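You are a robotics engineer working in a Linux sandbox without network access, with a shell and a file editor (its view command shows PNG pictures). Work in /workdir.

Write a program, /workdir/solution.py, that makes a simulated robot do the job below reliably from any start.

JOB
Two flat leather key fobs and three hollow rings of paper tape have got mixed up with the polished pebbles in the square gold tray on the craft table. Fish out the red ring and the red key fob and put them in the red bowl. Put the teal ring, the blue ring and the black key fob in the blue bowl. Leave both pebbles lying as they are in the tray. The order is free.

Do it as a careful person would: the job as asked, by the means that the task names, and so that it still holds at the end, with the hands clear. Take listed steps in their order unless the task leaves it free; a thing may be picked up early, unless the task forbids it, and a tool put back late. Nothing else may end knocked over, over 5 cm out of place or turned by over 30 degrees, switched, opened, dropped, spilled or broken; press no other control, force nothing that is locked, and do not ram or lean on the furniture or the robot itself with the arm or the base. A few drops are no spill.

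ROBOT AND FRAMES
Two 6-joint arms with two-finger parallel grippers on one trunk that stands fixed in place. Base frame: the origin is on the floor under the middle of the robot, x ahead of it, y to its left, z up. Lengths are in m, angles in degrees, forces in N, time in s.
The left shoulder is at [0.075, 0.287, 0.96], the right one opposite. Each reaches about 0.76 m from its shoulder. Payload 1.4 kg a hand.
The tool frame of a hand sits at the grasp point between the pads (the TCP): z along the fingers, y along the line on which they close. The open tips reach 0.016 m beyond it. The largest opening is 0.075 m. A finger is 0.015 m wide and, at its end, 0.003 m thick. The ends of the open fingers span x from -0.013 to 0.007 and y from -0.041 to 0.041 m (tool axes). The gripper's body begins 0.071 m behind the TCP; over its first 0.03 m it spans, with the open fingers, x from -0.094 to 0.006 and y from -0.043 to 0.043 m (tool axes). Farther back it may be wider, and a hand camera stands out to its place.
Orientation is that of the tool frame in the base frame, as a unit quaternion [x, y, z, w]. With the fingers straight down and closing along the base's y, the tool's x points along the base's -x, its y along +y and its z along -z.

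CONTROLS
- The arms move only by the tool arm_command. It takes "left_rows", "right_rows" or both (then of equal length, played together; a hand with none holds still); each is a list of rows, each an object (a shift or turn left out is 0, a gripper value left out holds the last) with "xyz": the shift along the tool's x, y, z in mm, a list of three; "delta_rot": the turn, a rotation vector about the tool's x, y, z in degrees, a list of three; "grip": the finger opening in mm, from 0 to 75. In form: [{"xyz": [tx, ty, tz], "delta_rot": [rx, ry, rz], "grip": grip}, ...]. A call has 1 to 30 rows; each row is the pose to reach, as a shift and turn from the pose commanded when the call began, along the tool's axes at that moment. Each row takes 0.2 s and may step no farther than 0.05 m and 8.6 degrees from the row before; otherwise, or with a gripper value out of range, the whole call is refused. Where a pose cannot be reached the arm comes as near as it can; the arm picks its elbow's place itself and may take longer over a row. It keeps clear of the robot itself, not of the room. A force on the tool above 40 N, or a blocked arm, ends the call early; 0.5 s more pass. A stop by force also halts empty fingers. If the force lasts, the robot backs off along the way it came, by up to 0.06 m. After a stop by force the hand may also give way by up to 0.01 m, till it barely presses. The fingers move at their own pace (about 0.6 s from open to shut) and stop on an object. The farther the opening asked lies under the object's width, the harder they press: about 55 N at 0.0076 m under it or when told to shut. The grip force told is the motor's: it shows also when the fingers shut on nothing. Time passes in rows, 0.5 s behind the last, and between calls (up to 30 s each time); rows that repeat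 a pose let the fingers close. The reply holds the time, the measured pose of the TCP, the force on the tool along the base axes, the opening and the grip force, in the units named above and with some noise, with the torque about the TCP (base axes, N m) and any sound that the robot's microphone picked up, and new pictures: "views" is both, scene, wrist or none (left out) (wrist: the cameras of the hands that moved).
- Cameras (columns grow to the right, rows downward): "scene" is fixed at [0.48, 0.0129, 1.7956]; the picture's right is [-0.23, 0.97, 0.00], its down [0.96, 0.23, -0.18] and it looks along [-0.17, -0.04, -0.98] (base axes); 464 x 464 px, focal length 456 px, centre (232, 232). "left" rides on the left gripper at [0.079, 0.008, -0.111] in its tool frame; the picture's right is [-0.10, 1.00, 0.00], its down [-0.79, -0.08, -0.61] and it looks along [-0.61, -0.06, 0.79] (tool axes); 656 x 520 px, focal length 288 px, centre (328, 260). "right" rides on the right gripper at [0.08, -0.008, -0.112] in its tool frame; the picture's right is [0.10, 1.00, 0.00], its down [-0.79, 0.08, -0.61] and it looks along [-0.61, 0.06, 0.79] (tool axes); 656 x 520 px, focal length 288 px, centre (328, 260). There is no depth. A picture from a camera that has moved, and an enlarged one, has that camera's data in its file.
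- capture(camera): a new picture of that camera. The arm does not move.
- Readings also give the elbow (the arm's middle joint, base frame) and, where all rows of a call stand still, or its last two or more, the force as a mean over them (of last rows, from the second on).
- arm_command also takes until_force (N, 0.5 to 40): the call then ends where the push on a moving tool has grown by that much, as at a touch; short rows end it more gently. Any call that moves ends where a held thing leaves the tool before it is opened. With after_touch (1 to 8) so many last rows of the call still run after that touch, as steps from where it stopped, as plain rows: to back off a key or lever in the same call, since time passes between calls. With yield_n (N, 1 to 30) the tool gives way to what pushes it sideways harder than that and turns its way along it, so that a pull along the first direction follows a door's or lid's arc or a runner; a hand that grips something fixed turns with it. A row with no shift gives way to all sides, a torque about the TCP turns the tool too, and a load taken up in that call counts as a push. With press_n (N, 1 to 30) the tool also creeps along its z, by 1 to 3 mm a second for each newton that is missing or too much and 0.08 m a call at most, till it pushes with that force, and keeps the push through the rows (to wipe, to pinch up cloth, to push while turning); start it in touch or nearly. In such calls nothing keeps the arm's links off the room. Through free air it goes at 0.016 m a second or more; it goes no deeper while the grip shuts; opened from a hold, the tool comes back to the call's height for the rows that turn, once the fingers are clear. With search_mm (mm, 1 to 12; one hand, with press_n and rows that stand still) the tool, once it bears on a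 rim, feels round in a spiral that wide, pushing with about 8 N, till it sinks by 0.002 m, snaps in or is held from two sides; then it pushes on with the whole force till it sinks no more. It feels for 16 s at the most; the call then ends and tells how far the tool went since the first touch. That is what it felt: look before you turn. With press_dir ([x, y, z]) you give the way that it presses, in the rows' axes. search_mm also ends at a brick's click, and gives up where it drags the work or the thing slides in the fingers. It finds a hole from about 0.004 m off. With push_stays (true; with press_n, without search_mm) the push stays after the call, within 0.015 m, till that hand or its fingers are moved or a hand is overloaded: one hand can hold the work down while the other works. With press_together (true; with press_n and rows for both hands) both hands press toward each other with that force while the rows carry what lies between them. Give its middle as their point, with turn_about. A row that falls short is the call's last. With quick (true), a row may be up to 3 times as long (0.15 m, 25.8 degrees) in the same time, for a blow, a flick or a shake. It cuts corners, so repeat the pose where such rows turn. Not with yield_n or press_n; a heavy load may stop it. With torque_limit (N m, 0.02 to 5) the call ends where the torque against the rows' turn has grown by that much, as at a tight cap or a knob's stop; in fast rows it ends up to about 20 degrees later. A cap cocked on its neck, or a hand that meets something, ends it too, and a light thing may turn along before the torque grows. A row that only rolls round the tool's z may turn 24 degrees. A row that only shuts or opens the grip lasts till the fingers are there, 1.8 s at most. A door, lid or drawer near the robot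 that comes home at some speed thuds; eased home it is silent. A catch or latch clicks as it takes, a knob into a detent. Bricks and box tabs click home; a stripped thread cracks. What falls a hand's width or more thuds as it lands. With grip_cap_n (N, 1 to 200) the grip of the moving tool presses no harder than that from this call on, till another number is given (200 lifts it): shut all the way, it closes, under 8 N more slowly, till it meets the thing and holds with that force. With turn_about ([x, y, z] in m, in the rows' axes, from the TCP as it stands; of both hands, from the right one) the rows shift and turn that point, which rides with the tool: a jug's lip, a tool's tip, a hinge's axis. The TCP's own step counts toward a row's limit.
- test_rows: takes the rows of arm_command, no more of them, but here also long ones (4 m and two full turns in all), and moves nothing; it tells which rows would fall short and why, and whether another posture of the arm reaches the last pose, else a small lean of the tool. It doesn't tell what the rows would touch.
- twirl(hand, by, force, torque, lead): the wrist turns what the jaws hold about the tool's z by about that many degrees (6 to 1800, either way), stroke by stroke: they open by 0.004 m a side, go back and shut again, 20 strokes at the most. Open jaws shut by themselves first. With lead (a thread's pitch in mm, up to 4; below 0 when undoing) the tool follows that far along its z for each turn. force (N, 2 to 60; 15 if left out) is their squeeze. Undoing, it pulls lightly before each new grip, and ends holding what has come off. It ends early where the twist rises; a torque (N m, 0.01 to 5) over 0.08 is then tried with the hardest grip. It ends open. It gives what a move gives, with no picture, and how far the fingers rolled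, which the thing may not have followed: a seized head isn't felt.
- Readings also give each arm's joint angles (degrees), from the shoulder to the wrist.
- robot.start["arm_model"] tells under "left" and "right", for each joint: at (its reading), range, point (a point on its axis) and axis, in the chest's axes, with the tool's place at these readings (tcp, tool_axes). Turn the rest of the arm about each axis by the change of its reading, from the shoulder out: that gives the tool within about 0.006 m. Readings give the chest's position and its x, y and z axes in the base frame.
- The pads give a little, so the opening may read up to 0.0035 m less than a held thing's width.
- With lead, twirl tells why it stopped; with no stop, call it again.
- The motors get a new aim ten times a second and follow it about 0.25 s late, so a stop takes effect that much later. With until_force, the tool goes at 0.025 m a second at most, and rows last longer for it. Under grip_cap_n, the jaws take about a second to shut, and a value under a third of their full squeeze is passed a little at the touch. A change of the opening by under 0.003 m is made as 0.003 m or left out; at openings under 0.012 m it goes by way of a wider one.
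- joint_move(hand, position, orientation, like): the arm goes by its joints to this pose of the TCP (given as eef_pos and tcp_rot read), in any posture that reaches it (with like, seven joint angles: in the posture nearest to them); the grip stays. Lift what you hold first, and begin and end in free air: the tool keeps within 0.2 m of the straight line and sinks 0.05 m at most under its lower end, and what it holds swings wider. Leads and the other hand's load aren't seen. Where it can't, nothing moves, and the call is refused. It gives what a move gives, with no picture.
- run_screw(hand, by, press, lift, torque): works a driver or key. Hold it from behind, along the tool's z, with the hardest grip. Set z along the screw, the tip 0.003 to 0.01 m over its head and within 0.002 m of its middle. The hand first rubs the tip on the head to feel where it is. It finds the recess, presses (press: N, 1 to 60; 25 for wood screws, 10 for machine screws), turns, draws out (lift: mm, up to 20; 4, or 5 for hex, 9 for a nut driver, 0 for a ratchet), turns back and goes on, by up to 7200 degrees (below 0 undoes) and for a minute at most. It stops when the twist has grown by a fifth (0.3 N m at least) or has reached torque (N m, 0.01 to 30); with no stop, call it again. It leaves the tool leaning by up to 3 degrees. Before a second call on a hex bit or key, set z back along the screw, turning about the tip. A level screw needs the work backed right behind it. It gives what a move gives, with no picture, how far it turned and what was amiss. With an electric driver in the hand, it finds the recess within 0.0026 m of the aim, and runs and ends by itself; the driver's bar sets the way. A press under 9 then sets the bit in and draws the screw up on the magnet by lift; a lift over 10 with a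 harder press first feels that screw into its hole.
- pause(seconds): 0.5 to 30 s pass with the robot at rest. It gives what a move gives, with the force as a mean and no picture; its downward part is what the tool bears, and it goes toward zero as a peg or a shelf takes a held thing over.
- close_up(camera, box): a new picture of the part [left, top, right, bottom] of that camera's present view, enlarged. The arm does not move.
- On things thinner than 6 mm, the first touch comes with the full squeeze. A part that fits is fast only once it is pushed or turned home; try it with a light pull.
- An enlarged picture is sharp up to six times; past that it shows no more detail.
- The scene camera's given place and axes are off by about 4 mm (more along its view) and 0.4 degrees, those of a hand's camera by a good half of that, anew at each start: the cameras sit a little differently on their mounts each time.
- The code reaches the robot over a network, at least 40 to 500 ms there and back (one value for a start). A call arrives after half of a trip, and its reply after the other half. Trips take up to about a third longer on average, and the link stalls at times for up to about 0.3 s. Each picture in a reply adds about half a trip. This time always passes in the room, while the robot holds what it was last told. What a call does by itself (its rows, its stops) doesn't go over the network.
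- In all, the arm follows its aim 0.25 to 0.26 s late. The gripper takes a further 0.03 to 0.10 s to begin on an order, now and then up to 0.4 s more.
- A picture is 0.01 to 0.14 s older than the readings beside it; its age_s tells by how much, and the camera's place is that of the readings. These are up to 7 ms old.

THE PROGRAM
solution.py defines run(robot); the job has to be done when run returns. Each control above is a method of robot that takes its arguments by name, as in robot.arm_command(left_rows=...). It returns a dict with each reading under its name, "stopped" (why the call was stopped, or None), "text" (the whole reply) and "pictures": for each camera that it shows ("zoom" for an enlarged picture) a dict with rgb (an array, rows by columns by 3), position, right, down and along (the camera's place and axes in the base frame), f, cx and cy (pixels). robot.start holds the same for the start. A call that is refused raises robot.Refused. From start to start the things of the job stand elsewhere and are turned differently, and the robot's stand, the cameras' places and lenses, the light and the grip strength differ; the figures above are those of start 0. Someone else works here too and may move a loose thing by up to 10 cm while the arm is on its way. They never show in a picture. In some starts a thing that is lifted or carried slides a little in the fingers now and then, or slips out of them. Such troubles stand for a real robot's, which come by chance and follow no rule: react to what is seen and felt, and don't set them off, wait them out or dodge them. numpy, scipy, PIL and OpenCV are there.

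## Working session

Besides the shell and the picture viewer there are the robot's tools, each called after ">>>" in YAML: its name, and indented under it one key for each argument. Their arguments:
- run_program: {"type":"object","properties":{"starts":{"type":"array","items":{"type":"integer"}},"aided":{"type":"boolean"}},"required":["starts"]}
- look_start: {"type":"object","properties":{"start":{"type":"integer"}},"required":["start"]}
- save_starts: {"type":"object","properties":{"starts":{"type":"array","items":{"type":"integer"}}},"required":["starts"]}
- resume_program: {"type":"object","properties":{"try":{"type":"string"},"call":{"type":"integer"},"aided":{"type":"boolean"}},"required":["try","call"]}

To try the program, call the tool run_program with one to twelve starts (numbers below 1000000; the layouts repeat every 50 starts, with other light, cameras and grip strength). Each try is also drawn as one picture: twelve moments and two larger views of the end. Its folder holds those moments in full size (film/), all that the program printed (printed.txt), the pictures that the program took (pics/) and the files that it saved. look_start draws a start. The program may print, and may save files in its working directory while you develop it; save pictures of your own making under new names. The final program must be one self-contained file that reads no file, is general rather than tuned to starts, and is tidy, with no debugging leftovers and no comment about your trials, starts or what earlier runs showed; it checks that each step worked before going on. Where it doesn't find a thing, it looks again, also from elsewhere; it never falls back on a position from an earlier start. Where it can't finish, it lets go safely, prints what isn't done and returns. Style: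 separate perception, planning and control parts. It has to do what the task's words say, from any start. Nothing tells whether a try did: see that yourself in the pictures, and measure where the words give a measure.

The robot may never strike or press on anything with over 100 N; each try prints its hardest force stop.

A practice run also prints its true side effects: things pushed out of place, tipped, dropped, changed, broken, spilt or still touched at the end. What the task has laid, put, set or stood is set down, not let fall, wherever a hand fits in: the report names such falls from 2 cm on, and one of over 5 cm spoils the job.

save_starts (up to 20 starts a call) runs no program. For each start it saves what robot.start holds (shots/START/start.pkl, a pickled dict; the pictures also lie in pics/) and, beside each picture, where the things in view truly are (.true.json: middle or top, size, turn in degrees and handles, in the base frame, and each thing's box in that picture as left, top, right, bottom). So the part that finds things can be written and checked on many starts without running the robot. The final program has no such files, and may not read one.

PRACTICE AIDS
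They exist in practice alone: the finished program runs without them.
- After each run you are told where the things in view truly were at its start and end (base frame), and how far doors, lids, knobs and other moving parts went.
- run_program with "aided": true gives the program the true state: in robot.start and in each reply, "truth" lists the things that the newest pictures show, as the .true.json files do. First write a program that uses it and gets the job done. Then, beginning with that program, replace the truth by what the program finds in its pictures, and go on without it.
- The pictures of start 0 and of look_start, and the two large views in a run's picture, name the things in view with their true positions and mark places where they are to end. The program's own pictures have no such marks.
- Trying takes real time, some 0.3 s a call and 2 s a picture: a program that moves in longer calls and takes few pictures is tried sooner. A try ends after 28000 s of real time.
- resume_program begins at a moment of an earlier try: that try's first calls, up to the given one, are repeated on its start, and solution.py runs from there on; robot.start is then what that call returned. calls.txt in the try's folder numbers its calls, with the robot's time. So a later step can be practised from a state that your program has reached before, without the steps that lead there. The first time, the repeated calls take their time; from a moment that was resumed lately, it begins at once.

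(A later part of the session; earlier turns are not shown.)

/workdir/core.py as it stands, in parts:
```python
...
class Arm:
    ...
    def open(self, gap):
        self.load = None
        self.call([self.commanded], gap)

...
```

>>> run_program:
  starts: [26,27,28,29,30,31,32,33,34,35,36,37]

```text
start 26: the program ran to its end; ended at 382 s after 199 calls; force stops 0; side effects: none; picture: runs/029_start26/film.png
truly, at the start (base frame, m): paper tape roll middle [0.575, -0.1, 0.812], turned 90.0 degrees; cat bowl middle [0.583, -0.328, 0.82], turned -68.0 degrees; paper tape roll middle [0.575, 0.005, 0.812], turned 90.0 degrees; cat bowl middle [0.452, 0.241, 0.82], turned 146.0 degrees; paper tape roll middle [0.46, -0.05, 0.812], turned 90.0 degrees; leather key fob middle [0.505, 0.015, 0.806], turned -180.0 degrees; leather key fob middle [0.505, -0.115, 0.806], turned -180.0 degrees; gold tray middle [0.525, -0.05, 0.822], turned 90.0 degrees; polished pebble middle [0.54, -0.048, 0.813], turned 180.0 degrees; polished pebble middle [0.615, -0.047, 0.813], turned 90.0 degrees
truly, at the end (base frame, m): paper tape roll middle [0.584, -0.328, 0.816], turned 80.0 degrees; cat bowl middle [0.583, -0.328, 0.82], turned -68.0 degrees; paper tape roll middle [0.478, 0.239, 0.816], turned 101.0 degrees; cat bowl middle [0.452, 0.241, 0.82], turned 147.0 degrees; paper tape roll middle [0.428, 0.245, 0.816], turned 130.0 degrees; leather key fob middle [0.45, 0.242, 0.807], turned -100.0 degrees; leather key fob middle [0.586, -0.329, 0.807], turned 90.0 degrees
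Done: all five things were set down and seen in their bowls.

start 27: the program ran to its end; ended at 285 s after 182 calls; force stops 0; side effects: none; picture: runs/029_start27/film.png
truly, at the start (base frame, m): paper tape roll middle [0.525, -0.05, 0.812], turned 90.0 degrees; cat bowl middle [0.513, -0.25, 0.82], turned -27.0 degrees; paper tape roll middle [0.525, 0.055, 0.812], turned 90.0 degrees; cat bowl middle [0.482, 0.291, 0.82], turned 177.0 degrees; paper tape roll middle [0.41, 0.0, 0.812], turned 90.0 degrees; leather key fob middle [0.455, 0.065, 0.806], turned -180.0 degrees; leather key fob middle [0.455, -0.065, 0.806], turned -180.0 degrees; felt flower middle [0.66, -0.19, 0.804], turned 90.0 degrees; leather key fob middle [0.68, -0.28, 0.802], turned 90.0 degrees; gold tray middle [0.475, 0.0, 0.822], turned 90.0 degrees; polished pebble middle [0.49, 0.002, 0.813], turned 180.0 degrees; leftover yarn ball middle [0.66, -0.53, 0.825], turned 90.0 degrees; polished pebble middle [0.565, 0.003, 0.813], turned 90.0 degrees; wooden star plaque middle [0.686, -0.11, 0.804], turned 90.0 degrees; resin pendant mould middle [0.67, -0.01, 0.808], turned 90.0 degrees; settled paint bottle middle [0.78, -0.49, 0.847], turned 90.0 degrees
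truly, at the end (base frame, m): paper tape roll middle [0.513, -0.251, 0.816], turned 50.0 degrees; cat bowl middle [0.513, -0.25, 0.82], turned -26.0 degrees; paper tape roll middle [0.505, 0.293, 0.816], turned 118.0 degrees; cat bowl middle [0.482, 0.291, 0.82], turned 177.0 degrees; paper tape roll middle [0.456, 0.285, 0.816], turned 139.0 degrees; leather key fob middle [0.481, 0.295, 0.807], turned -90.0 degrees; leather key fob middle [0.514, -0.249, 0.807], turned 90.0 degrees
Done: all five things were set down and seen in their bowls.

start 28: the program ran to its end; ended at 280 s after 177 calls; force stops 0; side effects: none; picture: runs/029_start28/film.png
truly, at the start (base frame, m): paper tape roll middle [0.525, 0.0, 0.812], turned 90.0 degrees; cat bowl middle [0.502, -0.201, 0.82], turned -67.0 degrees; paper tape roll middle [0.525, 0.105, 0.812], turned 90.0 degrees; cat bowl middle [0.392, 0.391, 0.82], turned -2.0 degrees; paper tape roll middle [0.41, 0.05, 0.812], turned 90.0 degrees; leather key fob middle [0.455, 0.115, 0.806], turned -180.0 degrees; leather key fob middle [0.455, -0.015, 0.806], turned -180.0 degrees; leather key fob middle [0.68, -0.23, 0.802], turned 90.0 degrees; felt flower middle [0.66, -0.14, 0.804], turned 90.0 degrees; leftover yarn ball middle [0.66, -0.48, 0.825], turned 90.0 degrees; gold tray middle [0.475, 0.05, 0.822], turned 90.0 degrees; polished pebble middle [0.49, 0.052, 0.813], turned 180.0 degrees; polished pebble middle [0.565, 0.053, 0.813], turned 90.0 degrees; wooden star plaque middle [0.686, -0.06, 0.804], turned 90.0 degrees; settled paint bottle middle [0.78, -0.44, 0.847], turned 90.0 degrees; resin pendant mould middle [0.67, 0.11, 0.808], turned 90.0 degrees
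truly, at the end (base frame, m): paper tape roll middle [0.502, -0.202, 0.816], turned 52.0 degrees; cat bowl middle [0.502, -0.201, 0.82], turned -67.0 degrees; paper tape roll middle [0.418, 0.399, 0.816], turned 122.0 degrees; cat bowl middle [0.392, 0.391, 0.82], turned -2.0 degrees; paper tape roll middle [0.368, 0.383, 0.816], turned 140.0 degrees; leather key fob middle [0.389, 0.39, 0.807], turned -69.0 degrees; leather key fob middle [0.503, -0.201, 0.807], turned 101.0 degrees
Setback: the red ring is not where it was
Done: all five things were set down and seen in their bowls.

start 29: the program ran to its end; ended at 263 s after 182 calls; force stops 0; side effects: none; picture: runs/029_start29/film.png
truly, at the start (base frame, m): paper tape roll middle [0.525, -0.1, 0.812], turned 90.0 degrees; cat bowl middle [0.418, -0.387, 0.82], turned 33.0 degrees; paper tape roll middle [0.525, 0.005, 0.812], turned 90.0 degrees; cat bowl middle [0.532, 0.207, 0.82], turned 107.0 degrees; paper tape roll middle [0.41, -0.05, 0.812], turned 90.0 degrees; leather key fob middle [0.455, 0.015, 0.806], turned -180.0 degrees; leather key fob middle [0.455, -0.115, 0.806], turned -180.0 degrees; gold tray middle [0.475, -0.05, 0.822], turned 90.0 degrees; polished pebble middle [0.49, -0.048, 0.813], turned 180.0 degrees; polished pebble middle [0.565, -0.047, 0.813], turned 90.0 degrees; felt flower middle [0.66, -0.24, 0.804], turned 90.0 degrees; leather key fob middle [0.68, -0.33, 0.802], turned 90.0 degrees; badge blank middle [0.68, 0.33, 0.802], turned 90.0 degrees; badge blank middle [0.68, 0.27, 0.802], turned 90.0 degrees; wooden star plaque middle [0.686, -0.16, 0.804], turned 90.0 degrees; badge blank middle [0.68, 0.39, 0.802], turned 90.0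 degrees
truly, at the end (base frame, m): paper tape roll middle [0.419, -0.388, 0.816], turned 50.0 degrees; cat bowl middle [0.418, -0.387, 0.82], turned 33.0 degrees; paper tape roll middle [0.558, 0.203, 0.816], turned 109.0 degrees; cat bowl middle [0.532, 0.207, 0.82], turned 107.0 degrees; paper tape roll middle [0.507, 0.21, 0.816], turned 129.0 degrees; leather key fob middle [0.534, 0.208, 0.807], turned -100.0 degrees; leather key fob middle [0.417, -0.387, 0.807], turned 79.0 degrees
Done: all five things were set down and seen in their bowls.

start 30: the program ran to its end; ended at 307 s after 212 calls; force stops 0; side effects: none; picture: runs/029_start30/film.png
truly, at the start (base frame, m): paper tape roll middle [0.525, -0.05, 0.812], turned 90.0 degrees; cat bowl middle [0.487, -0.332, 0.82], turned 161.0 degrees; paper tape roll middle [0.525, 0.055, 0.812], turned 90.0 degrees; cat bowl middle [0.51, 0.292, 0.82], turned 23.0 degrees; paper tape roll middle [0.41, 0.0, 0.812], turned 90.0 degrees; leather key fob middle [0.455, 0.065, 0.806], turned -180.0 degrees; leather key fob middle [0.455, -0.065, 0.806], turned -180.0 degrees; gold tray middle [0.475, 0.0, 0.822], turned 90.0 degrees; polished pebble middle [0.49, 0.002, 0.813], turned 180.0 degrees; polished pebble middle [0.565, 0.003, 0.813], turned 90.0 degrees
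truly, at the end (base frame, m): paper tape roll middle [0.487, -0.334, 0.816], turned 59.0 degrees; cat bowl middle [0.487, -0.332, 0.82], turned 161.0 degrees; paper tape roll middle [0.535, 0.293, 0.816], turned 119.0 degrees; cat bowl middle [0.51, 0.292, 0.82], turned 23.0 degrees; paper tape roll middle [0.485, 0.29, 0.816], turned 140.0 degrees; leather key fob middle [0.509, 0.293, 0.807], turned -90.0 degrees; leather key fob middle [0.486, -0.334, 0.807], turned 80.0 degrees
Setback: stopped in row 9 (right hand): the held thing left the tool; the commanded pose is now the measured one
Done: all five things were set down and seen in their bowls.

start 31: the program ran to its end; ended at 265 s after 174 calls; force stops 0; side effects: none; picture: runs/029_start31/film.png
truly, at the start (base frame, m): paper tape roll middle [0.575, -0.05, 0.812], turned 90.0 degrees; cat bowl middle [0.487, -0.272, 0.82], turned 87.0 degrees; paper tape roll middle [0.575, 0.055, 0.812], turned 90.0 degrees; cat bowl middle [0.455, 0.331, 0.82], turned -4.0 degrees; paper tape roll middle [0.46, 0.0, 0.812], turned 90.0 degrees; leather key fob middle [0.505, 0.065, 0.806], turned -180.0 degrees; leather key fob middle [0.505, -0.065, 0.806], turned -180.0 degrees; gold tray middle [0.525, 0.0, 0.822], turned 90.0 degrees; polished pebble middle [0.54, 0.002, 0.813], turned 180.0 degrees; felt flower middle [0.71, -0.19, 0.804], turned 90.0 degrees; leather key fob middle [0.73, -0.28, 0.802], turned 90.0 degrees; polished pebble middle [0.615, 0.003, 0.813], turned 90.0 degrees; leftover yarn ball middle [0.71, -0.53, 0.825], turned 90.0 degrees; wooden star plaque middle [0.736, -0.11, 0.804], turned 90.0 degrees; resin pendant mould middle [0.72, -0.01,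 0.808], turned 90.0 degrees
truly, at the end (base frame, m): paper tape roll middle [0.486, -0.273, 0.816], turned 60.0 degrees; cat bowl middle [0.487, -0.272, 0.82], turned 87.0 degrees; paper tape roll middle [0.482, 0.334, 0.816], turned 119.0 degrees; cat bowl middle [0.455, 0.331, 0.82], turned -4.0 degrees; paper tape roll middle [0.431, 0.328, 0.816], turned 136.0 degrees; leather key fob middle [0.453, 0.333, 0.807], turned -90.0 degrees; leather key fob middle [0.487, -0.272, 0.807], turned 90.0 degrees
Done: all five things were set down and seen in their bowls.

start 32: the program ran to its end; ended at 314 s after 183 calls; force stops 0; side effects: none; picture: runs/029_start32/film.png
truly, at the start (base frame, m): paper tape roll middle [0.575, -0.1, 0.812], turned 90.0 degrees; cat bowl middle [0.535, -0.4, 0.82], turned 70.0 degrees; paper tape roll middle [0.575, 0.005, 0.812], turned 90.0 degrees; cat bowl middle [0.572, 0.267, 0.82], turned 157.0 degrees; paper tape roll middle [0.46, -0.05, 0.812], turned 90.0 degrees; leather key fob middle [0.505, 0.015, 0.806], turned -180.0 degrees; leather key fob middle [0.505, -0.115, 0.806], turned -180.0 degrees; gold tray middle [0.525, -0.05, 0.822], turned 90.0 degrees; polished pebble middle [0.54, -0.048, 0.813], turned 180.0 degrees; polished pebble middle [0.615, -0.047, 0.813], turned 90.0 degrees
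truly, at the end (base frame, m): paper tape roll middle [0.535, -0.4, 0.816], turned -2.0 degrees; cat bowl middle [0.536, -0.4, 0.82], turned 70.0 degrees; paper tape roll middle [0.599, 0.266, 0.816], turned 110.0 degrees; cat bowl middle [0.572, 0.267, 0.82], turned 157.0 degrees; paper tape roll middle [0.546, 0.268, 0.816], turned 130.0 degrees; leather key fob middle [0.569, 0.267, 0.807], turned -101.0 degrees; leather key fob middle [0.535, -0.398, 0.807], turned 18.0 degrees
Setback: the black key fob is not where it was
Done: all five things were set down and seen in their bowls.

start 33: the program ran to its end; ended at 323 s after 189 calls; force stops 0; side effects: none; picture: runs/029_start33/film.png
truly, at the start (base frame, m): paper tape roll middle [0.525, -0.05, 0.812], turned 90.0 degrees; cat bowl middle [0.492, -0.277, 0.82], turned 135.0 degrees; paper tape roll middle [0.525, 0.055, 0.812], turned 90.0 degrees; cat bowl middle [0.47, 0.297, 0.82], turned 48.0 degrees; paper tape roll middle [0.41, 0.0, 0.812], turned 90.0 degrees; leather key fob middle [0.455, 0.065, 0.806], turned -180.0 degrees; leather key fob middle [0.455, -0.065, 0.806], turned -180.0 degrees; gold tray middle [0.475, 0.0, 0.822], turned 90.0 degrees; polished pebble middle [0.49, 0.002, 0.813], turned 180.0 degrees; polished pebble middle [0.565, 0.003, 0.813], turned 90.0 degrees; badge blank middle [0.68, 0.32, 0.802], turned 90.0 degrees; badge blank middle [0.68, 0.38, 0.802], turned 90.0 degrees
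truly, at the end (base frame, m): paper tape roll middle [0.492, -0.277, 0.816], turned 62.0 degrees; cat bowl middle [0.492, -0.276, 0.82], turned 135.0 degrees; paper tape roll middle [0.496, 0.298, 0.816], turned 118.0 degrees; cat bowl middle [0.47, 0.297, 0.82], turned 48.0 degrees; paper tape roll middle [0.445, 0.296, 0.816], turned 130.0 degrees; leather key fob middle [0.468, 0.297, 0.807], turned -90.0 degrees; leather key fob middle [0.493, -0.277, 0.807], turned 90.0 degrees
truly, parts that move: glue gun dock power switch turns from 0 (shut) to 24 (open) degrees: -0 at the start, -0 to -0 on the way, -0 at the end
Done: all five things were set down and seen in their bowls.

start 34: the program ran to its end; ended at 324 s after 174 calls; force stops 0; side effects: none; picture: runs/029_start34/film.png
truly, at the start (base frame, m): paper tape roll middle [0.525, -0.05, 0.812], turned 90.0 degrees; cat bowl middle [0.41, -0.258, 0.82], turned 11.0 degrees; paper tape roll middle [0.525, 0.055, 0.812], turned 90.0 degrees; cat bowl middle [0.507, 0.343, 0.82], turned -43.0 degrees; paper tape roll middle [0.41, 0.0, 0.812], turned 90.0 degrees; leather key fob middle [0.455, 0.065, 0.806], turned -180.0 degrees; leather key fob middle [0.455, -0.065, 0.806], turned -180.0 degrees; gold tray middle [0.475, 0.0, 0.822], turned 90.0 degrees; polished pebble middle [0.49, 0.002, 0.813], turned 180.0 degrees; polished pebble middle [0.565, 0.003, 0.813], turned 90.0 degrees
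truly, at the end (base frame, m): paper tape roll middle [0.412, -0.258, 0.816], turned 59.0 degrees; cat bowl middle [0.41, -0.258, 0.82], turned 11.0 degrees; paper tape roll middle [0.534, 0.345, 0.816], turned 119.0 degrees; cat bowl middle [0.507, 0.343, 0.82], turned -43.0 degrees; paper tape roll middle [0.482, 0.341, 0.816], turned 140.0 degrees; leather key fob middle [0.505, 0.344, 0.807], turned -90.0 degrees; leather key fob middle [0.411, -0.257, 0.807], turned 100.0 degrees
Done: all five things were set down and seen in their bowls.

start 35: the program ran to its end; ended at 366 s after 189 calls; force stops 0; side effects: none; picture: runs/029_start35/film.png
truly, at the start (base frame, m): paper tape roll middle [0.525, -0.05, 0.812], turned 90.0 degrees; cat bowl middle [0.522, -0.298, 0.82], turned 101.0 degrees; paper tape roll middle [0.525, 0.055, 0.812], turned 90.0 degrees; cat bowl middle [0.476, 0.345, 0.82], turned 56.0 degrees; paper tape roll middle [0.41, 0.0, 0.812], turned 90.0 degrees; leather key fob middle [0.455, 0.065, 0.806], turned -180.0 degrees; leather key fob middle [0.455, -0.065, 0.806], turned -180.0 degrees; leather key fob middle [0.68, -0.28, 0.802], turned 90.0 degrees; felt flower middle [0.66, -0.19, 0.804], turned 90.0 degrees; gold tray middle [0.475, 0.0, 0.822], turned 90.0 degrees; polished pebble middle [0.49, 0.002, 0.813], turned 180.0 degrees; leftover yarn ball middle [0.66, -0.53, 0.825], turned 90.0 degrees; polished pebble middle [0.565, 0.003, 0.813], turned 90.0 degrees; wooden star plaque middle [0.686, -0.11, 0.804], turned 90.0 degrees; resin pendant mould middle [0.67, -0.01, 0.808], turned 90.0 degrees; settled paint bottle middle [0.78, -0.49, 0.847], turned 90.0 degrees
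truly, at the end (base frame, m): paper tape roll middle [0.522, -0.299, 0.816], turned 77.0 degrees; cat bowl middle [0.522, -0.298, 0.82], turned 101.0 degrees; paper tape roll middle [0.502, 0.347, 0.816], turned 113.0 degrees; cat bowl middle [0.476, 0.345, 0.82], turned 57.0 degrees; paper tape roll middle [0.451, 0.342, 0.816], turned 136.0 degrees; leather key fob middle [0.474, 0.347, 0.807], turned -79.0 degrees; leather key fob middle [0.52, -0.299, 0.807], turned 90.0 degrees
Setback: stopped in row 6 (right hand): the held thing left the tool; the commanded pose is now the measured one
Done: all five things were set down and seen in their bowls.

start 36: the program ran to its end; ended at 287 s after 180 calls; force stops 0; side effects: none; picture: runs/029_start36/film.png
truly, at the start (base frame, m): paper tape roll middle [0.525, 0.0, 0.812], turned 90.0 degrees; cat bowl middle [0.428, -0.251, 0.82], turned 61.0 degrees; paper tape roll middle [0.525, 0.105, 0.812], turned 90.0 degrees; cat bowl middle [0.459, 0.372, 0.82], turned -67.0 degrees; paper tape roll middle [0.41, 0.05, 0.812], turned 90.0 degrees; leather key fob middle [0.455, 0.115, 0.806], turned -180.0 degrees; leather key fob middle [0.455, -0.015, 0.806], turned -180.0 degrees; leather key fob middle [0.68, -0.23, 0.802], turned 90.0 degrees; felt flower middle [0.66, -0.14, 0.804], turned 90.0 degrees; leftover yarn ball middle [0.66, -0.48, 0.825], turned 90.0 degrees; gold tray middle [0.475, 0.05, 0.822], turned 90.0 degrees; polished pebble middle [0.49, 0.052, 0.813], turned 180.0 degrees; wooden star plaque middle [0.686, -0.06, 0.804], turned 90.0 degrees; polished pebble middle [0.565, 0.053, 0.813], turned 90.0 degrees; settled paint bottle middle [0.78, -0.44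, 0.847], turned 90.0 degrees; resin pendant mould middle [0.67, 0.04, 0.808], turned 90.0 degrees
truly, at the end (base frame, m): paper tape roll middle [0.43, -0.252, 0.816], turned 59.0 degrees; cat bowl middle [0.428, -0.251, 0.82], turned 61.0 degrees; paper tape roll middle [0.484, 0.378, 0.816], turned 121.0 degrees; cat bowl middle [0.459, 0.372, 0.82], turned -67.0 degrees; paper tape roll middle [0.434, 0.365, 0.816], turned 150.0 degrees; leather key fob middle [0.457, 0.373, 0.807], turned -79.0 degrees; leather key fob middle [0.428, -0.252, 0.807], turned 100.0 degrees
Done: all five things were set down and seen in their bowls.

start 37: the program ran to its end; ended at 293 s after 192 calls; force stops 0; side effects: none; picture: runs/029_start37/film.png
truly, at the start (base frame, m): paper tape roll middle [0.525, -0.05, 0.812], turned 90.0 degrees; cat bowl middle [0.436, -0.25, 0.82], turned 180.0 degrees; paper tape roll middle [0.525, 0.055, 0.812], turned 90.0 degrees; cat bowl middle [0.379, 0.25, 0.82], turned 84.0 degrees; paper tape roll middle [0.41, 0.0, 0.812], turned 90.0 degrees; leather key fob middle [0.455, 0.065, 0.806], turned -180.0 degrees; leather key fob middle [0.455, -0.065, 0.806], turned -180.0 degrees; leather key fob middle [0.68, -0.28, 0.802], turned 90.0 degrees; felt flower middle [0.66, -0.19, 0.804], turned 90.0 degrees; gold tray middle [0.475, 0.0, 0.822], turned 90.0 degrees; polished pebble middle [0.49, 0.002, 0.813], turned 180.0 degrees; leftover yarn ball middle [0.66, -0.53, 0.825], turned 90.0 degrees; polished pebble middle [0.565, 0.003, 0.813], turned 90.0 degrees; wooden star plaque middle [0.686, -0.11, 0.804], turned 90.0 degrees; resin pendant mould middle [0.67, -0.01, 0.808], turned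 90.0 degrees; settled paint bottle middle [0.78, -0.49, 0.847], turned 90.0 degrees
truly, at the end (base frame, m): paper tape roll middle [0.439, -0.248, 0.816], turned 62.0 degrees; cat bowl middle [0.436, -0.25, 0.82], turned 180.0 degrees; paper tape roll middle [0.406, 0.247, 0.816], turned 108.0 degrees; cat bowl middle [0.379, 0.25, 0.82], turned 84.0 degrees; paper tape roll middle [0.354, 0.256, 0.816], turned 120.0 degrees; leather key fob middle [0.378, 0.251, 0.807], turned -100.0 degrees; leather key fob middle [0.434, -0.247, 0.807], turned 99.0 degrees
truly, parts that move: glue gun dock power switch turns from 0 (shut) to 24 (open) degrees: -0 at the start, -0 to -0 on the way, -0 at the end
Setback: the red key fob is not where it was
Done: all five things were set down and seen in their bowls.
```

View /workdir/runs/029_start30/film.png

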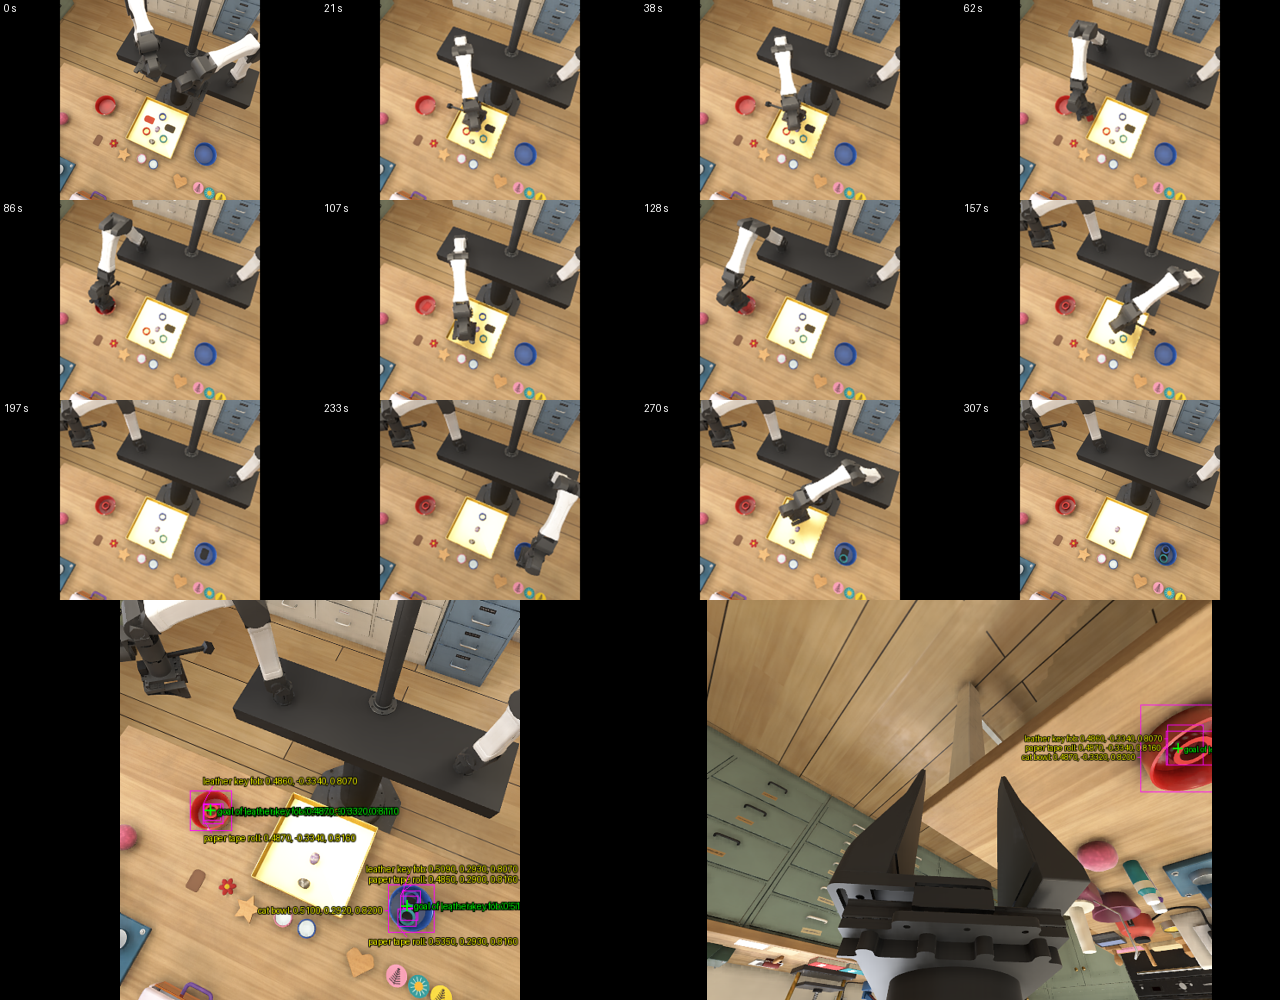

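View /workdir/runs/029_start35/film.png

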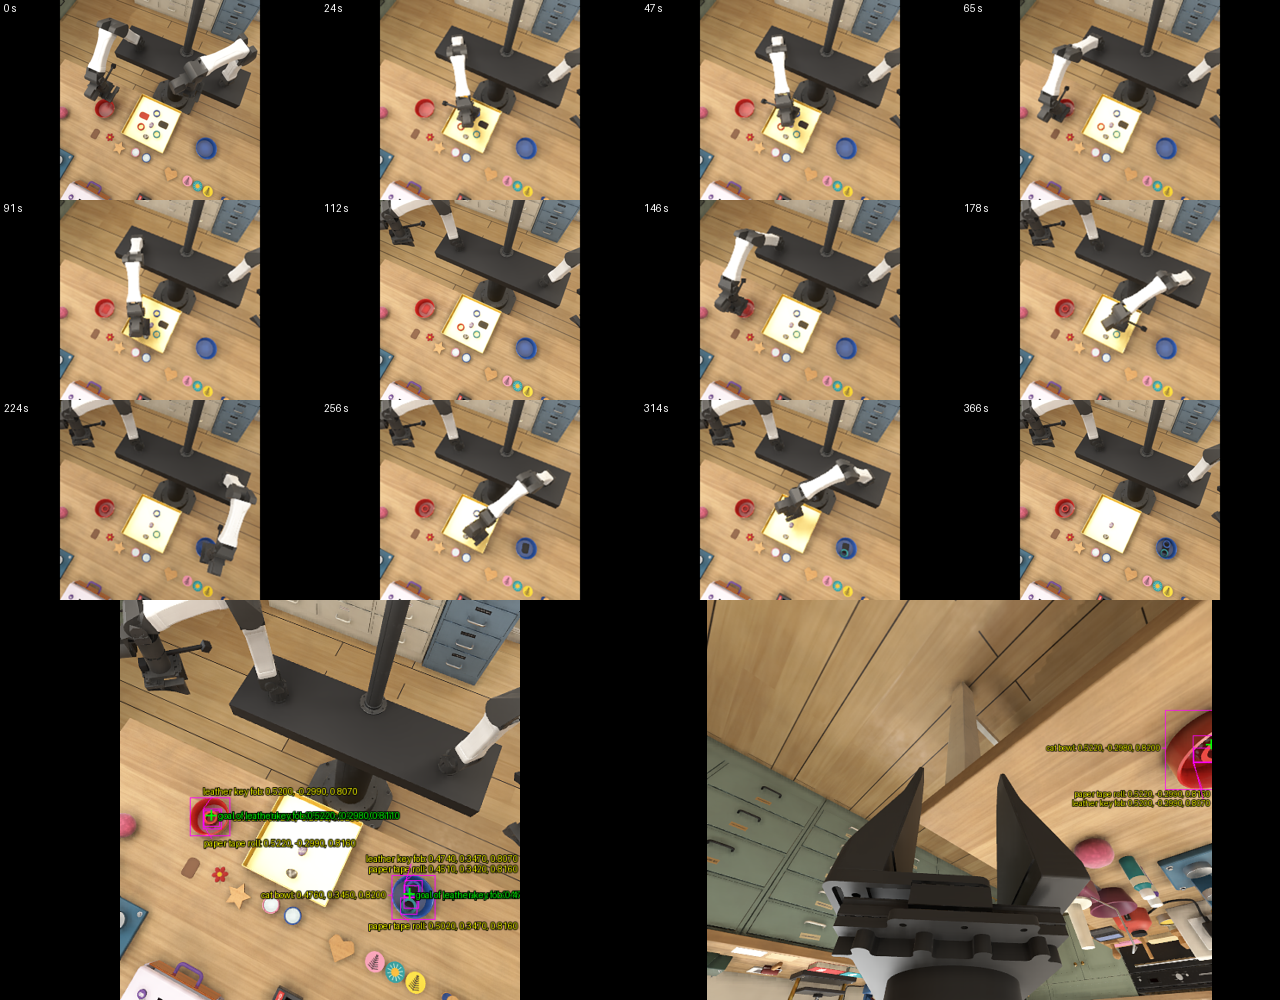

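```bash
cd /workdir && ls runs/029_start30 && grep -n -i "left the tool" runs/029_start3[05]/calls.txt | cut -c1-300; sed -n 1,5p runs/029_start30/calls.txt | cut -c1-300
```

```text
calls.txt
film
film.png
pics
printed.txt
solution.py
1 3.3 s arm_command
2 6.3 s arm_command
3 6.4 s capture
4 7.1 s close_up
5 7.5 s close_up
```

```bash
cd /workdir && ls runs/029_start30/pics | grep scene.png | tr '\n' ' '; echo; ls runs/029_start35/pics | grep scene.png | tr '\n' ' '; python3 - <<'E'
import glob
from PIL import Image
rows=[]
for s in (30,35):
    fs=sorted(glob.glob(f'runs/029_start{s}/pics/*_scene.png'))
    rows.append([Image.open(f).convert('RGB').crop((60,130,420,330)) for f in fs[:4]])
W=Image.new('RGB',(360*4,400))
for j,r in enumerate(rows):
    for i,im in enumerate(r): W.paste(im,(360*i,200*j))
W.save('slips029.png')
E
```

```text
000_scene.png 004_scene.png 038_scene.png 078_scene.png 125_scene.png 165_scene.png 206_scene.png 242_scene.png 
000_scene.png 005_scene.png 051_scene.png 074_scene.png 109_scene.png 147_scene.png 185_scene.png 220_scene.png 
```

>>> run_program:
  starts: [38,39,40,41,42,43,44,45,46,47,48,49]

```text
start 38: the program ran to its end; ended at 332 s after 194 calls; force stops 0; side effects: none; picture: runs/030_start38/film.png
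truly, at the start (base frame, m): paper tape roll middle [0.575, 0.0, 0.812], turned 90.0 degrees; cat bowl middle [0.516, -0.205, 0.82], turned -158.0 degrees; paper tape roll middle [0.575, 0.105, 0.812], turned 90.0 degrees; cat bowl middle [0.564, 0.347, 0.82], turned 0.0 degrees; paper tape roll middle [0.46, 0.05, 0.812], turned 90.0 degrees; leather key fob middle [0.505, 0.115, 0.806], turned -180.0 degrees; leather key fob middle [0.505, -0.015, 0.806], turned -180.0 degrees; leather key fob middle [0.73, -0.23, 0.802], turned 90.0 degrees; gold tray middle [0.525, 0.05, 0.822], turned 90.0 degrees; felt flower middle [0.71, -0.14, 0.804], turned 90.0 degrees; leftover yarn ball middle [0.71, -0.48, 0.825], turned 90.0 degrees; polished pebble middle [0.54, 0.052, 0.813], turned 180.0 degrees; polished pebble middle [0.615, 0.053, 0.813], turned 90.0 degrees; wooden star plaque middle [0.736, -0.06, 0.804], turned 90.0 degrees
truly, at the end (base frame, m): paper tape roll middle [0.517, -0.205, 0.816], turned 79.0 degrees; cat bowl middle [0.516, -0.205, 0.82], turned -158.0 degrees; paper tape roll middle [0.59, 0.349, 0.816], turned 110.0 degrees; cat bowl middle [0.564, 0.347, 0.82], turned 1.0 degrees; paper tape roll middle [0.541, 0.346, 0.816], turned 129.0 degrees; leather key fob middle [0.564, 0.346, 0.807], turned -80.0 degrees; leather key fob middle [0.515, -0.206, 0.807], turned 100.0 degrees
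truly, parts that move: badge press ram slides from 0 (shut) to 40 (open) mm: -0 at the start, -0 to -0 on the way, -0 at the end; glue gun dock power switch turns from 0 (shut) to 24 (open) degrees: -0 at the start, -0 to -0 on the way, -0 at the end
Done: all five things were set down and seen in their bowls.

start 39: the program ran to its end; ended at 294 s after 182 calls; force stops 0; side effects: none; picture: runs/030_start39/film.png
truly, at the start (base frame, m): paper tape roll middle [0.475, 0.0, 0.812], turned 90.0 degrees; cat bowl middle [0.45, -0.206, 0.82], turned 52.0 degrees; paper tape roll middle [0.475, 0.105, 0.812], turned 90.0 degrees; cat bowl middle [0.462, 0.338, 0.82], turned -123.0 degrees; paper tape roll middle [0.36, 0.05, 0.812], turned 90.0 degrees; leather key fob middle [0.405, 0.115, 0.806], turned -180.0 degrees; leather key fob middle [0.405, -0.015, 0.806], turned -180.0 degrees; leather key fob middle [0.63, -0.23, 0.802], turned 90.0 degrees; felt flower middle [0.61, -0.14, 0.804], turned 90.0 degrees; leftover yarn ball middle [0.61, -0.48, 0.825], turned 90.0 degrees; gold tray middle [0.425, 0.05, 0.822], turned 90.0 degrees; polished pebble middle [0.44, 0.052, 0.813], turned 180.0 degrees; wooden star plaque middle [0.636, -0.06, 0.804], turned 90.0 degrees; polished pebble middle [0.515, 0.053, 0.813], turned 90.0 degrees; settled paint bottle middle [0.73, -0.44, 0.847], turned 90.0 degrees; resin pendant mould middle [0.62, 0.04, 0.808], turned 90.0 degrees
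truly, at the end (base frame, m): paper tape roll middle [0.451, -0.207, 0.816], turned 3.0 degrees; cat bowl middle [0.45, -0.206, 0.82], turned 52.0 degrees; paper tape roll middle [0.487, 0.341, 0.816], turned 113.0 degrees; cat bowl middle [0.462, 0.338, 0.82], turned -123.0 degrees; paper tape roll middle [0.439, 0.333, 0.816], turned 139.0 degrees; leather key fob middle [0.461, 0.34, 0.807], turned -80.0 degrees; leather key fob middle [0.449, -0.206, 0.807], turned 110.0 degrees; leftover yarn ball middle [0.61, -0.48, 0.825], turned 90.0 degrees; thread spool middle [0.63, 0.58, 0.826], turned 90.0 degrees; badge blank middle [0.63, 0.49, 0.802], turned 90.0 degrees; badge blank middle [0.63, 0.43, 0.802], turned 90.0 degrees
Setback: the red ring is not where it was
Done: all five things were set down and seen in their bowls.

start 40: the program ran to its end; ended at 300 s after 182 calls; force stops 0; side effects: none; picture: runs/030_start40/film.png
truly, at the start (base frame, m): paper tape roll middle [0.575, 0.0, 0.812], turned 90.0 degrees; cat bowl middle [0.454, -0.267, 0.82], turned -87.0 degrees; paper tape roll middle [0.575, 0.105, 0.812], turned 90.0 degrees; cat bowl middle [0.517, 0.393, 0.82], turned 3.0 degrees; paper tape roll middle [0.46, 0.05, 0.812], turned 90.0 degrees; leather key fob middle [0.505, 0.115, 0.806], turned -180.0 degrees; leather key fob middle [0.505, -0.015, 0.806], turned -180.0 degrees; leather key fob middle [0.73, -0.23, 0.802], turned 90.0 degrees; gold tray middle [0.525, 0.05, 0.822], turned 90.0 degrees; polished pebble middle [0.54, 0.052, 0.813], turned 180.0 degrees; felt flower middle [0.71, -0.14, 0.804], turned 90.0 degrees; leftover yarn ball middle [0.71, -0.48, 0.825], turned 90.0 degrees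; polished pebble middle [0.615, 0.053, 0.813], turned 90.0 degrees; wooden star plaque middle [0.736, -0.06, 0.804], turned 90.0 degrees
truly, at the end (base frame, m): paper tape roll middle [0.458, -0.268, 0.816], turned 77.0 degrees; cat bowl middle [0.454, -0.267, 0.82], turned -87.0 degrees; paper tape roll middle [0.542, 0.399, 0.816], turned 120.0 degrees; cat bowl middle [0.517, 0.393, 0.82], turned 3.0 degrees; paper tape roll middle [0.491, 0.387, 0.816], turned 140.0 degrees; leather key fob middle [0.514, 0.394, 0.807], turned -80.0 degrees; leather key fob middle [0.455, -0.267, 0.807], turned 99.0 degrees
truly, parts that move: badge press ram slides from 0 (shut) to 40 (open) mm: -0 at the start, -0 to -0 on the way, -0 at the end
Done: all five things were set down and seen in their bowls.

start 41: the program ran to its end; ended at 279 s after 184 calls; force stops 0; side effects: none; picture: runs/030_start41/film.png
truly, at the start (base frame, m): paper tape roll middle [0.575, -0.05, 0.812], turned 90.0 degrees; cat bowl middle [0.576, -0.261, 0.82], turned -64.0 degrees; paper tape roll middle [0.575, 0.055, 0.812], turned 90.0 degrees; cat bowl middle [0.462, 0.324, 0.82], turned -143.0 degrees; paper tape roll middle [0.46, 0.0, 0.812], turned 90.0 degrees; leather key fob middle [0.505, 0.065, 0.806], turned -180.0 degrees; leather key fob middle [0.505, -0.065, 0.806], turned -180.0 degrees; gold tray middle [0.525, 0.0, 0.822], turned 90.0 degrees; polished pebble middle [0.54, 0.002, 0.813], turned 180.0 degrees; polished pebble middle [0.615, 0.003, 0.813], turned 90.0 degrees
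truly, at the end (base frame, m): paper tape roll middle [0.577, -0.261, 0.816], turned 71.0 degrees; cat bowl middle [0.576, -0.261, 0.82], turned -64.0 degrees; paper tape roll middle [0.55, 0.358, 0.816], turned 112.0 degrees; cat bowl middle [0.524, 0.354, 0.82], turned -142.0 degrees; paper tape roll middle [0.502, 0.348, 0.816], turned 140.0 degrees; leather key fob middle [0.524, 0.353, 0.807], turned -78.0 degrees; leather key fob middle [0.574, -0.261, 0.807], turned 101.0 degrees
Done: all five things were set down and seen in their bowls.

start 42: the program ran to its end; ended at 366 s after 187 calls; force stops 0; side effects: none; picture: runs/030_start42/film.png
truly, at the start (base frame, m): paper tape roll middle [0.525, -0.05, 0.812], turned 90.0 degrees; cat bowl middle [0.549, -0.313, 0.82], turned -60.0 degrees; paper tape roll middle [0.525, 0.055, 0.812], turned 90.0 degrees; cat bowl middle [0.462, 0.349, 0.82], turned -131.0 degrees; paper tape roll middle [0.41, 0.0, 0.812], turned 90.0 degrees; leather key fob middle [0.455, 0.065, 0.806], turned -180.0 degrees; leather key fob middle [0.455, -0.065, 0.806], turned -180.0 degrees; badge blank middle [0.68, 0.32, 0.802], turned 90.0 degrees; leather key fob middle [0.68, -0.28, 0.802], turned 90.0 degrees; felt flower middle [0.66, -0.19, 0.804], turned 90.0 degrees; badge blank middle [0.68, 0.38, 0.802], turned 90.0 degrees; wooden heart plaque middle [0.695, 0.22, 0.804], turned 90.0 degrees; gold tray middle [0.475, 0.0, 0.822], turned 90.0 degrees; polished pebble middle [0.49, 0.002, 0.813], turned 180.0 degrees; badge blank middle [0.68, 0.44, 0.802], turned 90.0 degrees; polished pebble middle [0.565, 0.003, 0.813], turned 90.0 degrees
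truly, at the end (base frame, m): paper tape roll middle [0.551, -0.314, 0.816], turned 21.0 degrees; cat bowl middle [0.549, -0.313, 0.82], turned -60.0 degrees; paper tape roll middle [0.488, 0.355, 0.816], turned 23.0 degrees; cat bowl middle [0.462, 0.349, 0.82], turned -131.0 degrees; paper tape roll middle [0.439, 0.346, 0.816], turned 136.0 degrees; leather key fob middle [0.461, 0.35, 0.807], turned -80.0 degrees; leather key fob middle [0.549, -0.314, 0.807], turned 41.0 degrees
Setback: the teal ring is not where it was
Done: all five things were set down and seen in their bowls.

start 43: the program ran to its end; ended at 342 s after 187 calls; force stops 0; side effects: none; picture: runs/030_start43/film.png
truly, at the start (base frame, m): paper tape roll middle [0.575, 0.0, 0.812], turned 90.0 degrees; cat bowl middle [0.514, -0.233, 0.82], turned 91.0 degrees; paper tape roll middle [0.575, 0.105, 0.812], turned 90.0 degrees; cat bowl middle [0.567, 0.287, 0.82], turned 127.0 degrees; paper tape roll middle [0.46, 0.05, 0.812], turned 90.0 degrees; leather key fob middle [0.505, 0.115, 0.806], turned -180.0 degrees; leather key fob middle [0.505, -0.015, 0.806], turned -180.0 degrees; gold tray middle [0.525, 0.05, 0.822], turned 90.0 degrees; polished pebble middle [0.54, 0.052, 0.813], turned 180.0 degrees; polished pebble middle [0.615, 0.053, 0.813], turned 90.0 degrees
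truly, at the end (base frame, m): paper tape roll middle [0.519, -0.234, 0.816], turned 79.0 degrees; cat bowl middle [0.515, -0.234, 0.82], turned 91.0 degrees; paper tape roll middle [0.593, 0.287, 0.816], turned 101.0 degrees; cat bowl middle [0.567, 0.287, 0.82], turned 127.0 degrees; paper tape roll middle [0.542, 0.286, 0.816], turned 130.0 degrees; leather key fob middle [0.566, 0.289, 0.807], turned -90.0 degrees; leather key fob middle [0.517, -0.234, 0.807], turned 100.0 degrees
truly, parts that move: badge press ram slides from 0 (shut) to 40 (open) mm: -0 at the start, -0 to -0 on the way, -0 at the end; glue gun dock power switch turns from 0 (shut) to 24 (open) degrees: -0 at the start, -0 to -0 on the way, -0 at the end
Done: all five things were set down and seen in their bowls.

start 44: the program ran to its end; ended at 310 s after 172 calls; force stops 0; side effects: none; picture: runs/030_start44/film.png
truly, at the start (base frame, m): paper tape roll middle [0.525, 0.0, 0.812], turned 90.0 degrees; cat bowl middle [0.475, -0.192, 0.82], turned 83.0 degrees; paper tape roll middle [0.525, 0.105, 0.812], turned 90.0 degrees; cat bowl middle [0.452, 0.321, 0.82], turned -89.0 degrees; paper tape roll middle [0.41, 0.05, 0.812], turned 90.0 degrees; leather key fob middle [0.455, 0.115, 0.806], turned -180.0 degrees; leather key fob middle [0.455, -0.015, 0.806], turned -180.0 degrees; gold tray middle [0.475, 0.05, 0.822], turned 90.0 degrees; polished pebble middle [0.49, 0.052, 0.813], turned 180.0 degrees; polished pebble middle [0.565, 0.053, 0.813], turned 90.0 degrees
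truly, at the end (base frame, m): paper tape roll middle [0.475, -0.192, 0.816], turned 69.0 degrees; cat bowl middle [0.475, -0.192, 0.82], turned 83.0 degrees; paper tape roll middle [0.478, 0.323, 0.816], turned 113.0 degrees; cat bowl middle [0.452, 0.321, 0.82], turned -89.0 degrees; paper tape roll middle [0.428, 0.318, 0.816], turned 139.0 degrees; leather key fob middle [0.45, 0.322, 0.807], turned -90.0 degrees; leather key fob middle [0.473, -0.193, 0.807], turned 109.0 degrees
Done: all five things were set down and seen in their bowls.

start 45: the program ran to its end; ended at 340 s after 208 calls; force stops 0; side effects: key fob black was dropped, not set down; leather key fob was let fall 6 cm into its place; picture: runs/030_start45/film.png
truly, at the start (base frame, m): paper tape roll middle [0.575, -0.1, 0.812], turned 90.0 degrees; cat bowl middle [0.47, -0.357, 0.82], turned 78.0 degrees; paper tape roll middle [0.575, 0.005, 0.812], turned 90.0 degrees; cat bowl middle [0.524, 0.279, 0.82], turned -83.0 degrees; paper tape roll middle [0.46, -0.05, 0.812], turned 90.0 degrees; leather key fob middle [0.505, 0.015, 0.806], turned -180.0 degrees; leather key fob middle [0.505, -0.115, 0.806], turned -180.0 degrees; gold tray middle [0.525, -0.05, 0.822], turned 90.0 degrees; polished pebble middle [0.54, -0.048, 0.813], turned -180.0 degrees; polished pebble middle [0.615, -0.047, 0.813], turned 90.0 degrees
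truly, at the end (base frame, m): paper tape roll middle [0.47, -0.358, 0.816], turned 58.0 degrees; cat bowl middle [0.47, -0.357, 0.82], turned 78.0 degrees; paper tape roll middle [0.546, 0.279, 0.816], turned 127.0 degrees; cat bowl middle [0.523, 0.279, 0.82], turned -83.0 degrees; paper tape roll middle [0.499, 0.279, 0.816], turned 122.0 degrees; leather key fob middle [0.524, 0.279, 0.807], turned -90.0 degrees; leather key fob middle [0.467, -0.356, 0.807], turned 80.0 degrees
Setback: stopped in row 14 (left hand): the held thing left the tool; the commanded pose is now the measured one
Setback: the teal ring is not where it was
Done: all five things were set down and seen in their bowls.

start 46: the program ran to its end; ended at 317 s after 180 calls; force stops 0; side effects: none; picture: runs/030_start46/film.png
truly, at the start (base frame, m): paper tape roll middle [0.525, -0.05, 0.812], turned 90.0 degrees; cat bowl middle [0.506, -0.303, 0.82], turned -15.0 degrees; paper tape roll middle [0.525, 0.055, 0.812], turned 90.0 degrees; cat bowl middle [0.487, 0.305, 0.82], turned 175.0 degrees; paper tape roll middle [0.41, 0.0, 0.812], turned 90.0 degrees; leather key fob middle [0.455, 0.065, 0.806], turned -180.0 degrees; leather key fob middle [0.455, -0.065, 0.806], turned -180.0 degrees; leather key fob middle [0.68, -0.28, 0.802], turned 90.0 degrees; felt flower middle [0.66, -0.19, 0.804], turned 90.0 degrees; gold tray middle [0.475, 0.0, 0.822], turned 90.0 degrees; polished pebble middle [0.49, 0.002, 0.813], turned 180.0 degrees; leftover yarn ball middle [0.66, -0.53, 0.825], turned 90.0 degrees; polished pebble middle [0.565, 0.003, 0.813], turned 90.0 degrees; wooden star plaque middle [0.686, -0.11, 0.804], turned 90.0 degrees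; resin pendant mould middle [0.67, -0.01, 0.808], turned 90.0 degrees; settled paint bottle middle [0.78, -0.49, 0.847], turned 90.0 degrees
truly, at the end (base frame, m): paper tape roll middle [0.506, -0.303, 0.816], turned 68.0 degrees; cat bowl middle [0.506, -0.303, 0.82], turned -15.0 degrees; paper tape roll middle [0.512, 0.306, 0.816], turned 120.0 degrees; cat bowl middle [0.487, 0.305, 0.82], turned 175.0 degrees; paper tape roll middle [0.461, 0.306, 0.816], turned 125.0 degrees; leather key fob middle [0.486, 0.306, 0.807], turned -90.0 degrees; leather key fob middle [0.505, -0.301, 0.807], turned 89.0 degrees
truly, parts that move: glue gun dock power switch turns from 0 (shut) to 24 (open) degrees: -0 at the start, -0 to -0 on the way, -0 at the end
Done: all five things were set down and seen in their bowls.

start 47: the program ran to its end; ended at 320 s after 191 calls; force stops 0; side effects: none; picture: runs/030_start47/film.png
truly, at the start (base frame, m): paper tape roll middle [0.575, -0.1, 0.812], turned 90.0 degrees; cat bowl middle [0.531, -0.313, 0.82], turned 162.0 degrees; paper tape roll middle [0.575, 0.005, 0.812], turned 90.0 degrees; cat bowl middle [0.488, 0.285, 0.82], turned 174.0 degrees; paper tape roll middle [0.46, -0.05, 0.812], turned 90.0 degrees; leather key fob middle [0.505, 0.015, 0.806], turned -180.0 degrees; leather key fob middle [0.505, -0.115, 0.806], turned -180.0 degrees; gold tray middle [0.525, -0.05, 0.822], turned 90.0 degrees; polished pebble middle [0.54, -0.048, 0.813], turned 180.0 degrees; polished pebble middle [0.615, -0.047, 0.813], turned 90.0 degrees
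truly, at the end (base frame, m): paper tape roll middle [0.53, -0.313, 0.816], turned 38.0 degrees; cat bowl middle [0.531, -0.313, 0.82], turned 162.0 degrees; paper tape roll middle [0.514, 0.285, 0.816], turned 101.0 degrees; cat bowl middle [0.488, 0.285, 0.82], turned 174.0 degrees; paper tape roll middle [0.465, 0.286, 0.816], turned 112.0 degrees; leather key fob middle [0.486, 0.285, 0.807], turned -91.0 degrees; leather key fob middle [0.531, -0.313, 0.807], turned 60.0 degrees
Setback: the blue ring is not where it was
Done: all five things were set down and seen in their bowls.

start 48: the program ran to its end; ended at 282 s after 184 calls; force stops 0; side effects: none; picture: runs/030_start48/film.png
truly, at the start (base frame, m): paper tape roll middle [0.575, -0.1, 0.812], turned 90.0 degrees; cat bowl middle [0.466, -0.28, 0.82], turned 123.0 degrees; paper tape roll middle [0.575, 0.005, 0.812], turned 90.0 degrees; cat bowl middle [0.451, 0.189, 0.82], turned -75.0 degrees; paper tape roll middle [0.46, -0.05, 0.812], turned 90.0 degrees; leather key fob middle [0.505, 0.015, 0.806], turned -180.0 degrees; leather key fob middle [0.505, -0.115, 0.806], turned -180.0 degrees; gold tray middle [0.525, -0.05, 0.822], turned 90.0 degrees; polished pebble middle [0.54, -0.048, 0.813], turned -180.0 degrees; polished pebble middle [0.615, -0.047, 0.813], turned 90.0 degrees
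truly, at the end (base frame, m): paper tape roll middle [0.467, -0.28, 0.816], turned 49.0 degrees; cat bowl middle [0.466, -0.28, 0.82], turned 123.0 degrees; paper tape roll middle [0.476, 0.181, 0.816], turned 92.0 degrees; cat bowl middle [0.451, 0.189, 0.82], turned -76.0 degrees; paper tape roll middle [0.428, 0.196, 0.816], turned 109.0 degrees; leather key fob middle [0.449, 0.19, 0.807], turned -100.0 degrees; leather key fob middle [0.466, -0.28, 0.807], turned 90.0 degrees
truly, parts that move: glue gun dock power switch turns from 0 (shut) to 24 (open) degrees: -0 at the start, -0 to -0 on the way, -0 at the end
Setback: the red ring is not where it was
Done: all five things were set down and seen in their bowls.

start 49: the program ran to its end; ended at 289 s after 183 calls; force stops 0; side effects: none; picture: runs/030_start49/film.png
truly, at the start (base frame, m): paper tape roll middle [0.525, 0.0, 0.812], turned 90.0 degrees; cat bowl middle [0.525, -0.165, 0.82], turned 2.0 degrees; paper tape roll middle [0.525, 0.105, 0.812], turned 90.0 degrees; cat bowl middle [0.424, 0.287, 0.82], turned -93.0 degrees; paper tape roll middle [0.41, 0.05, 0.812], turned 90.0 degrees; leather key fob middle [0.455, 0.115, 0.806], turned -180.0 degrees; leather key fob middle [0.455, -0.015, 0.806], turned -180.0 degrees; gold tray middle [0.475, 0.05, 0.822], turned 90.0 degrees; polished pebble middle [0.49, 0.052, 0.813], turned 180.0 degrees; polished pebble middle [0.565, 0.053, 0.813], turned 90.0 degrees
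truly, at the end (base frame, m): paper tape roll middle [0.528, -0.165, 0.816], turned 76.0 degrees; cat bowl middle [0.525, -0.165, 0.82], turned 2.0 degrees; paper tape roll middle [0.451, 0.286, 0.816], turned 101.0 degrees; cat bowl middle [0.424, 0.287, 0.82], turned -93.0 degrees; paper tape roll middle [0.398, 0.288, 0.816], turned 119.0 degrees; leather key fob middle [0.423, 0.289, 0.807], turned -91.0 degrees; leather key fob middle [0.523, -0.166, 0.807], turned 100.0 degrees
Done: all five things were set down and seen in their bowls.
```

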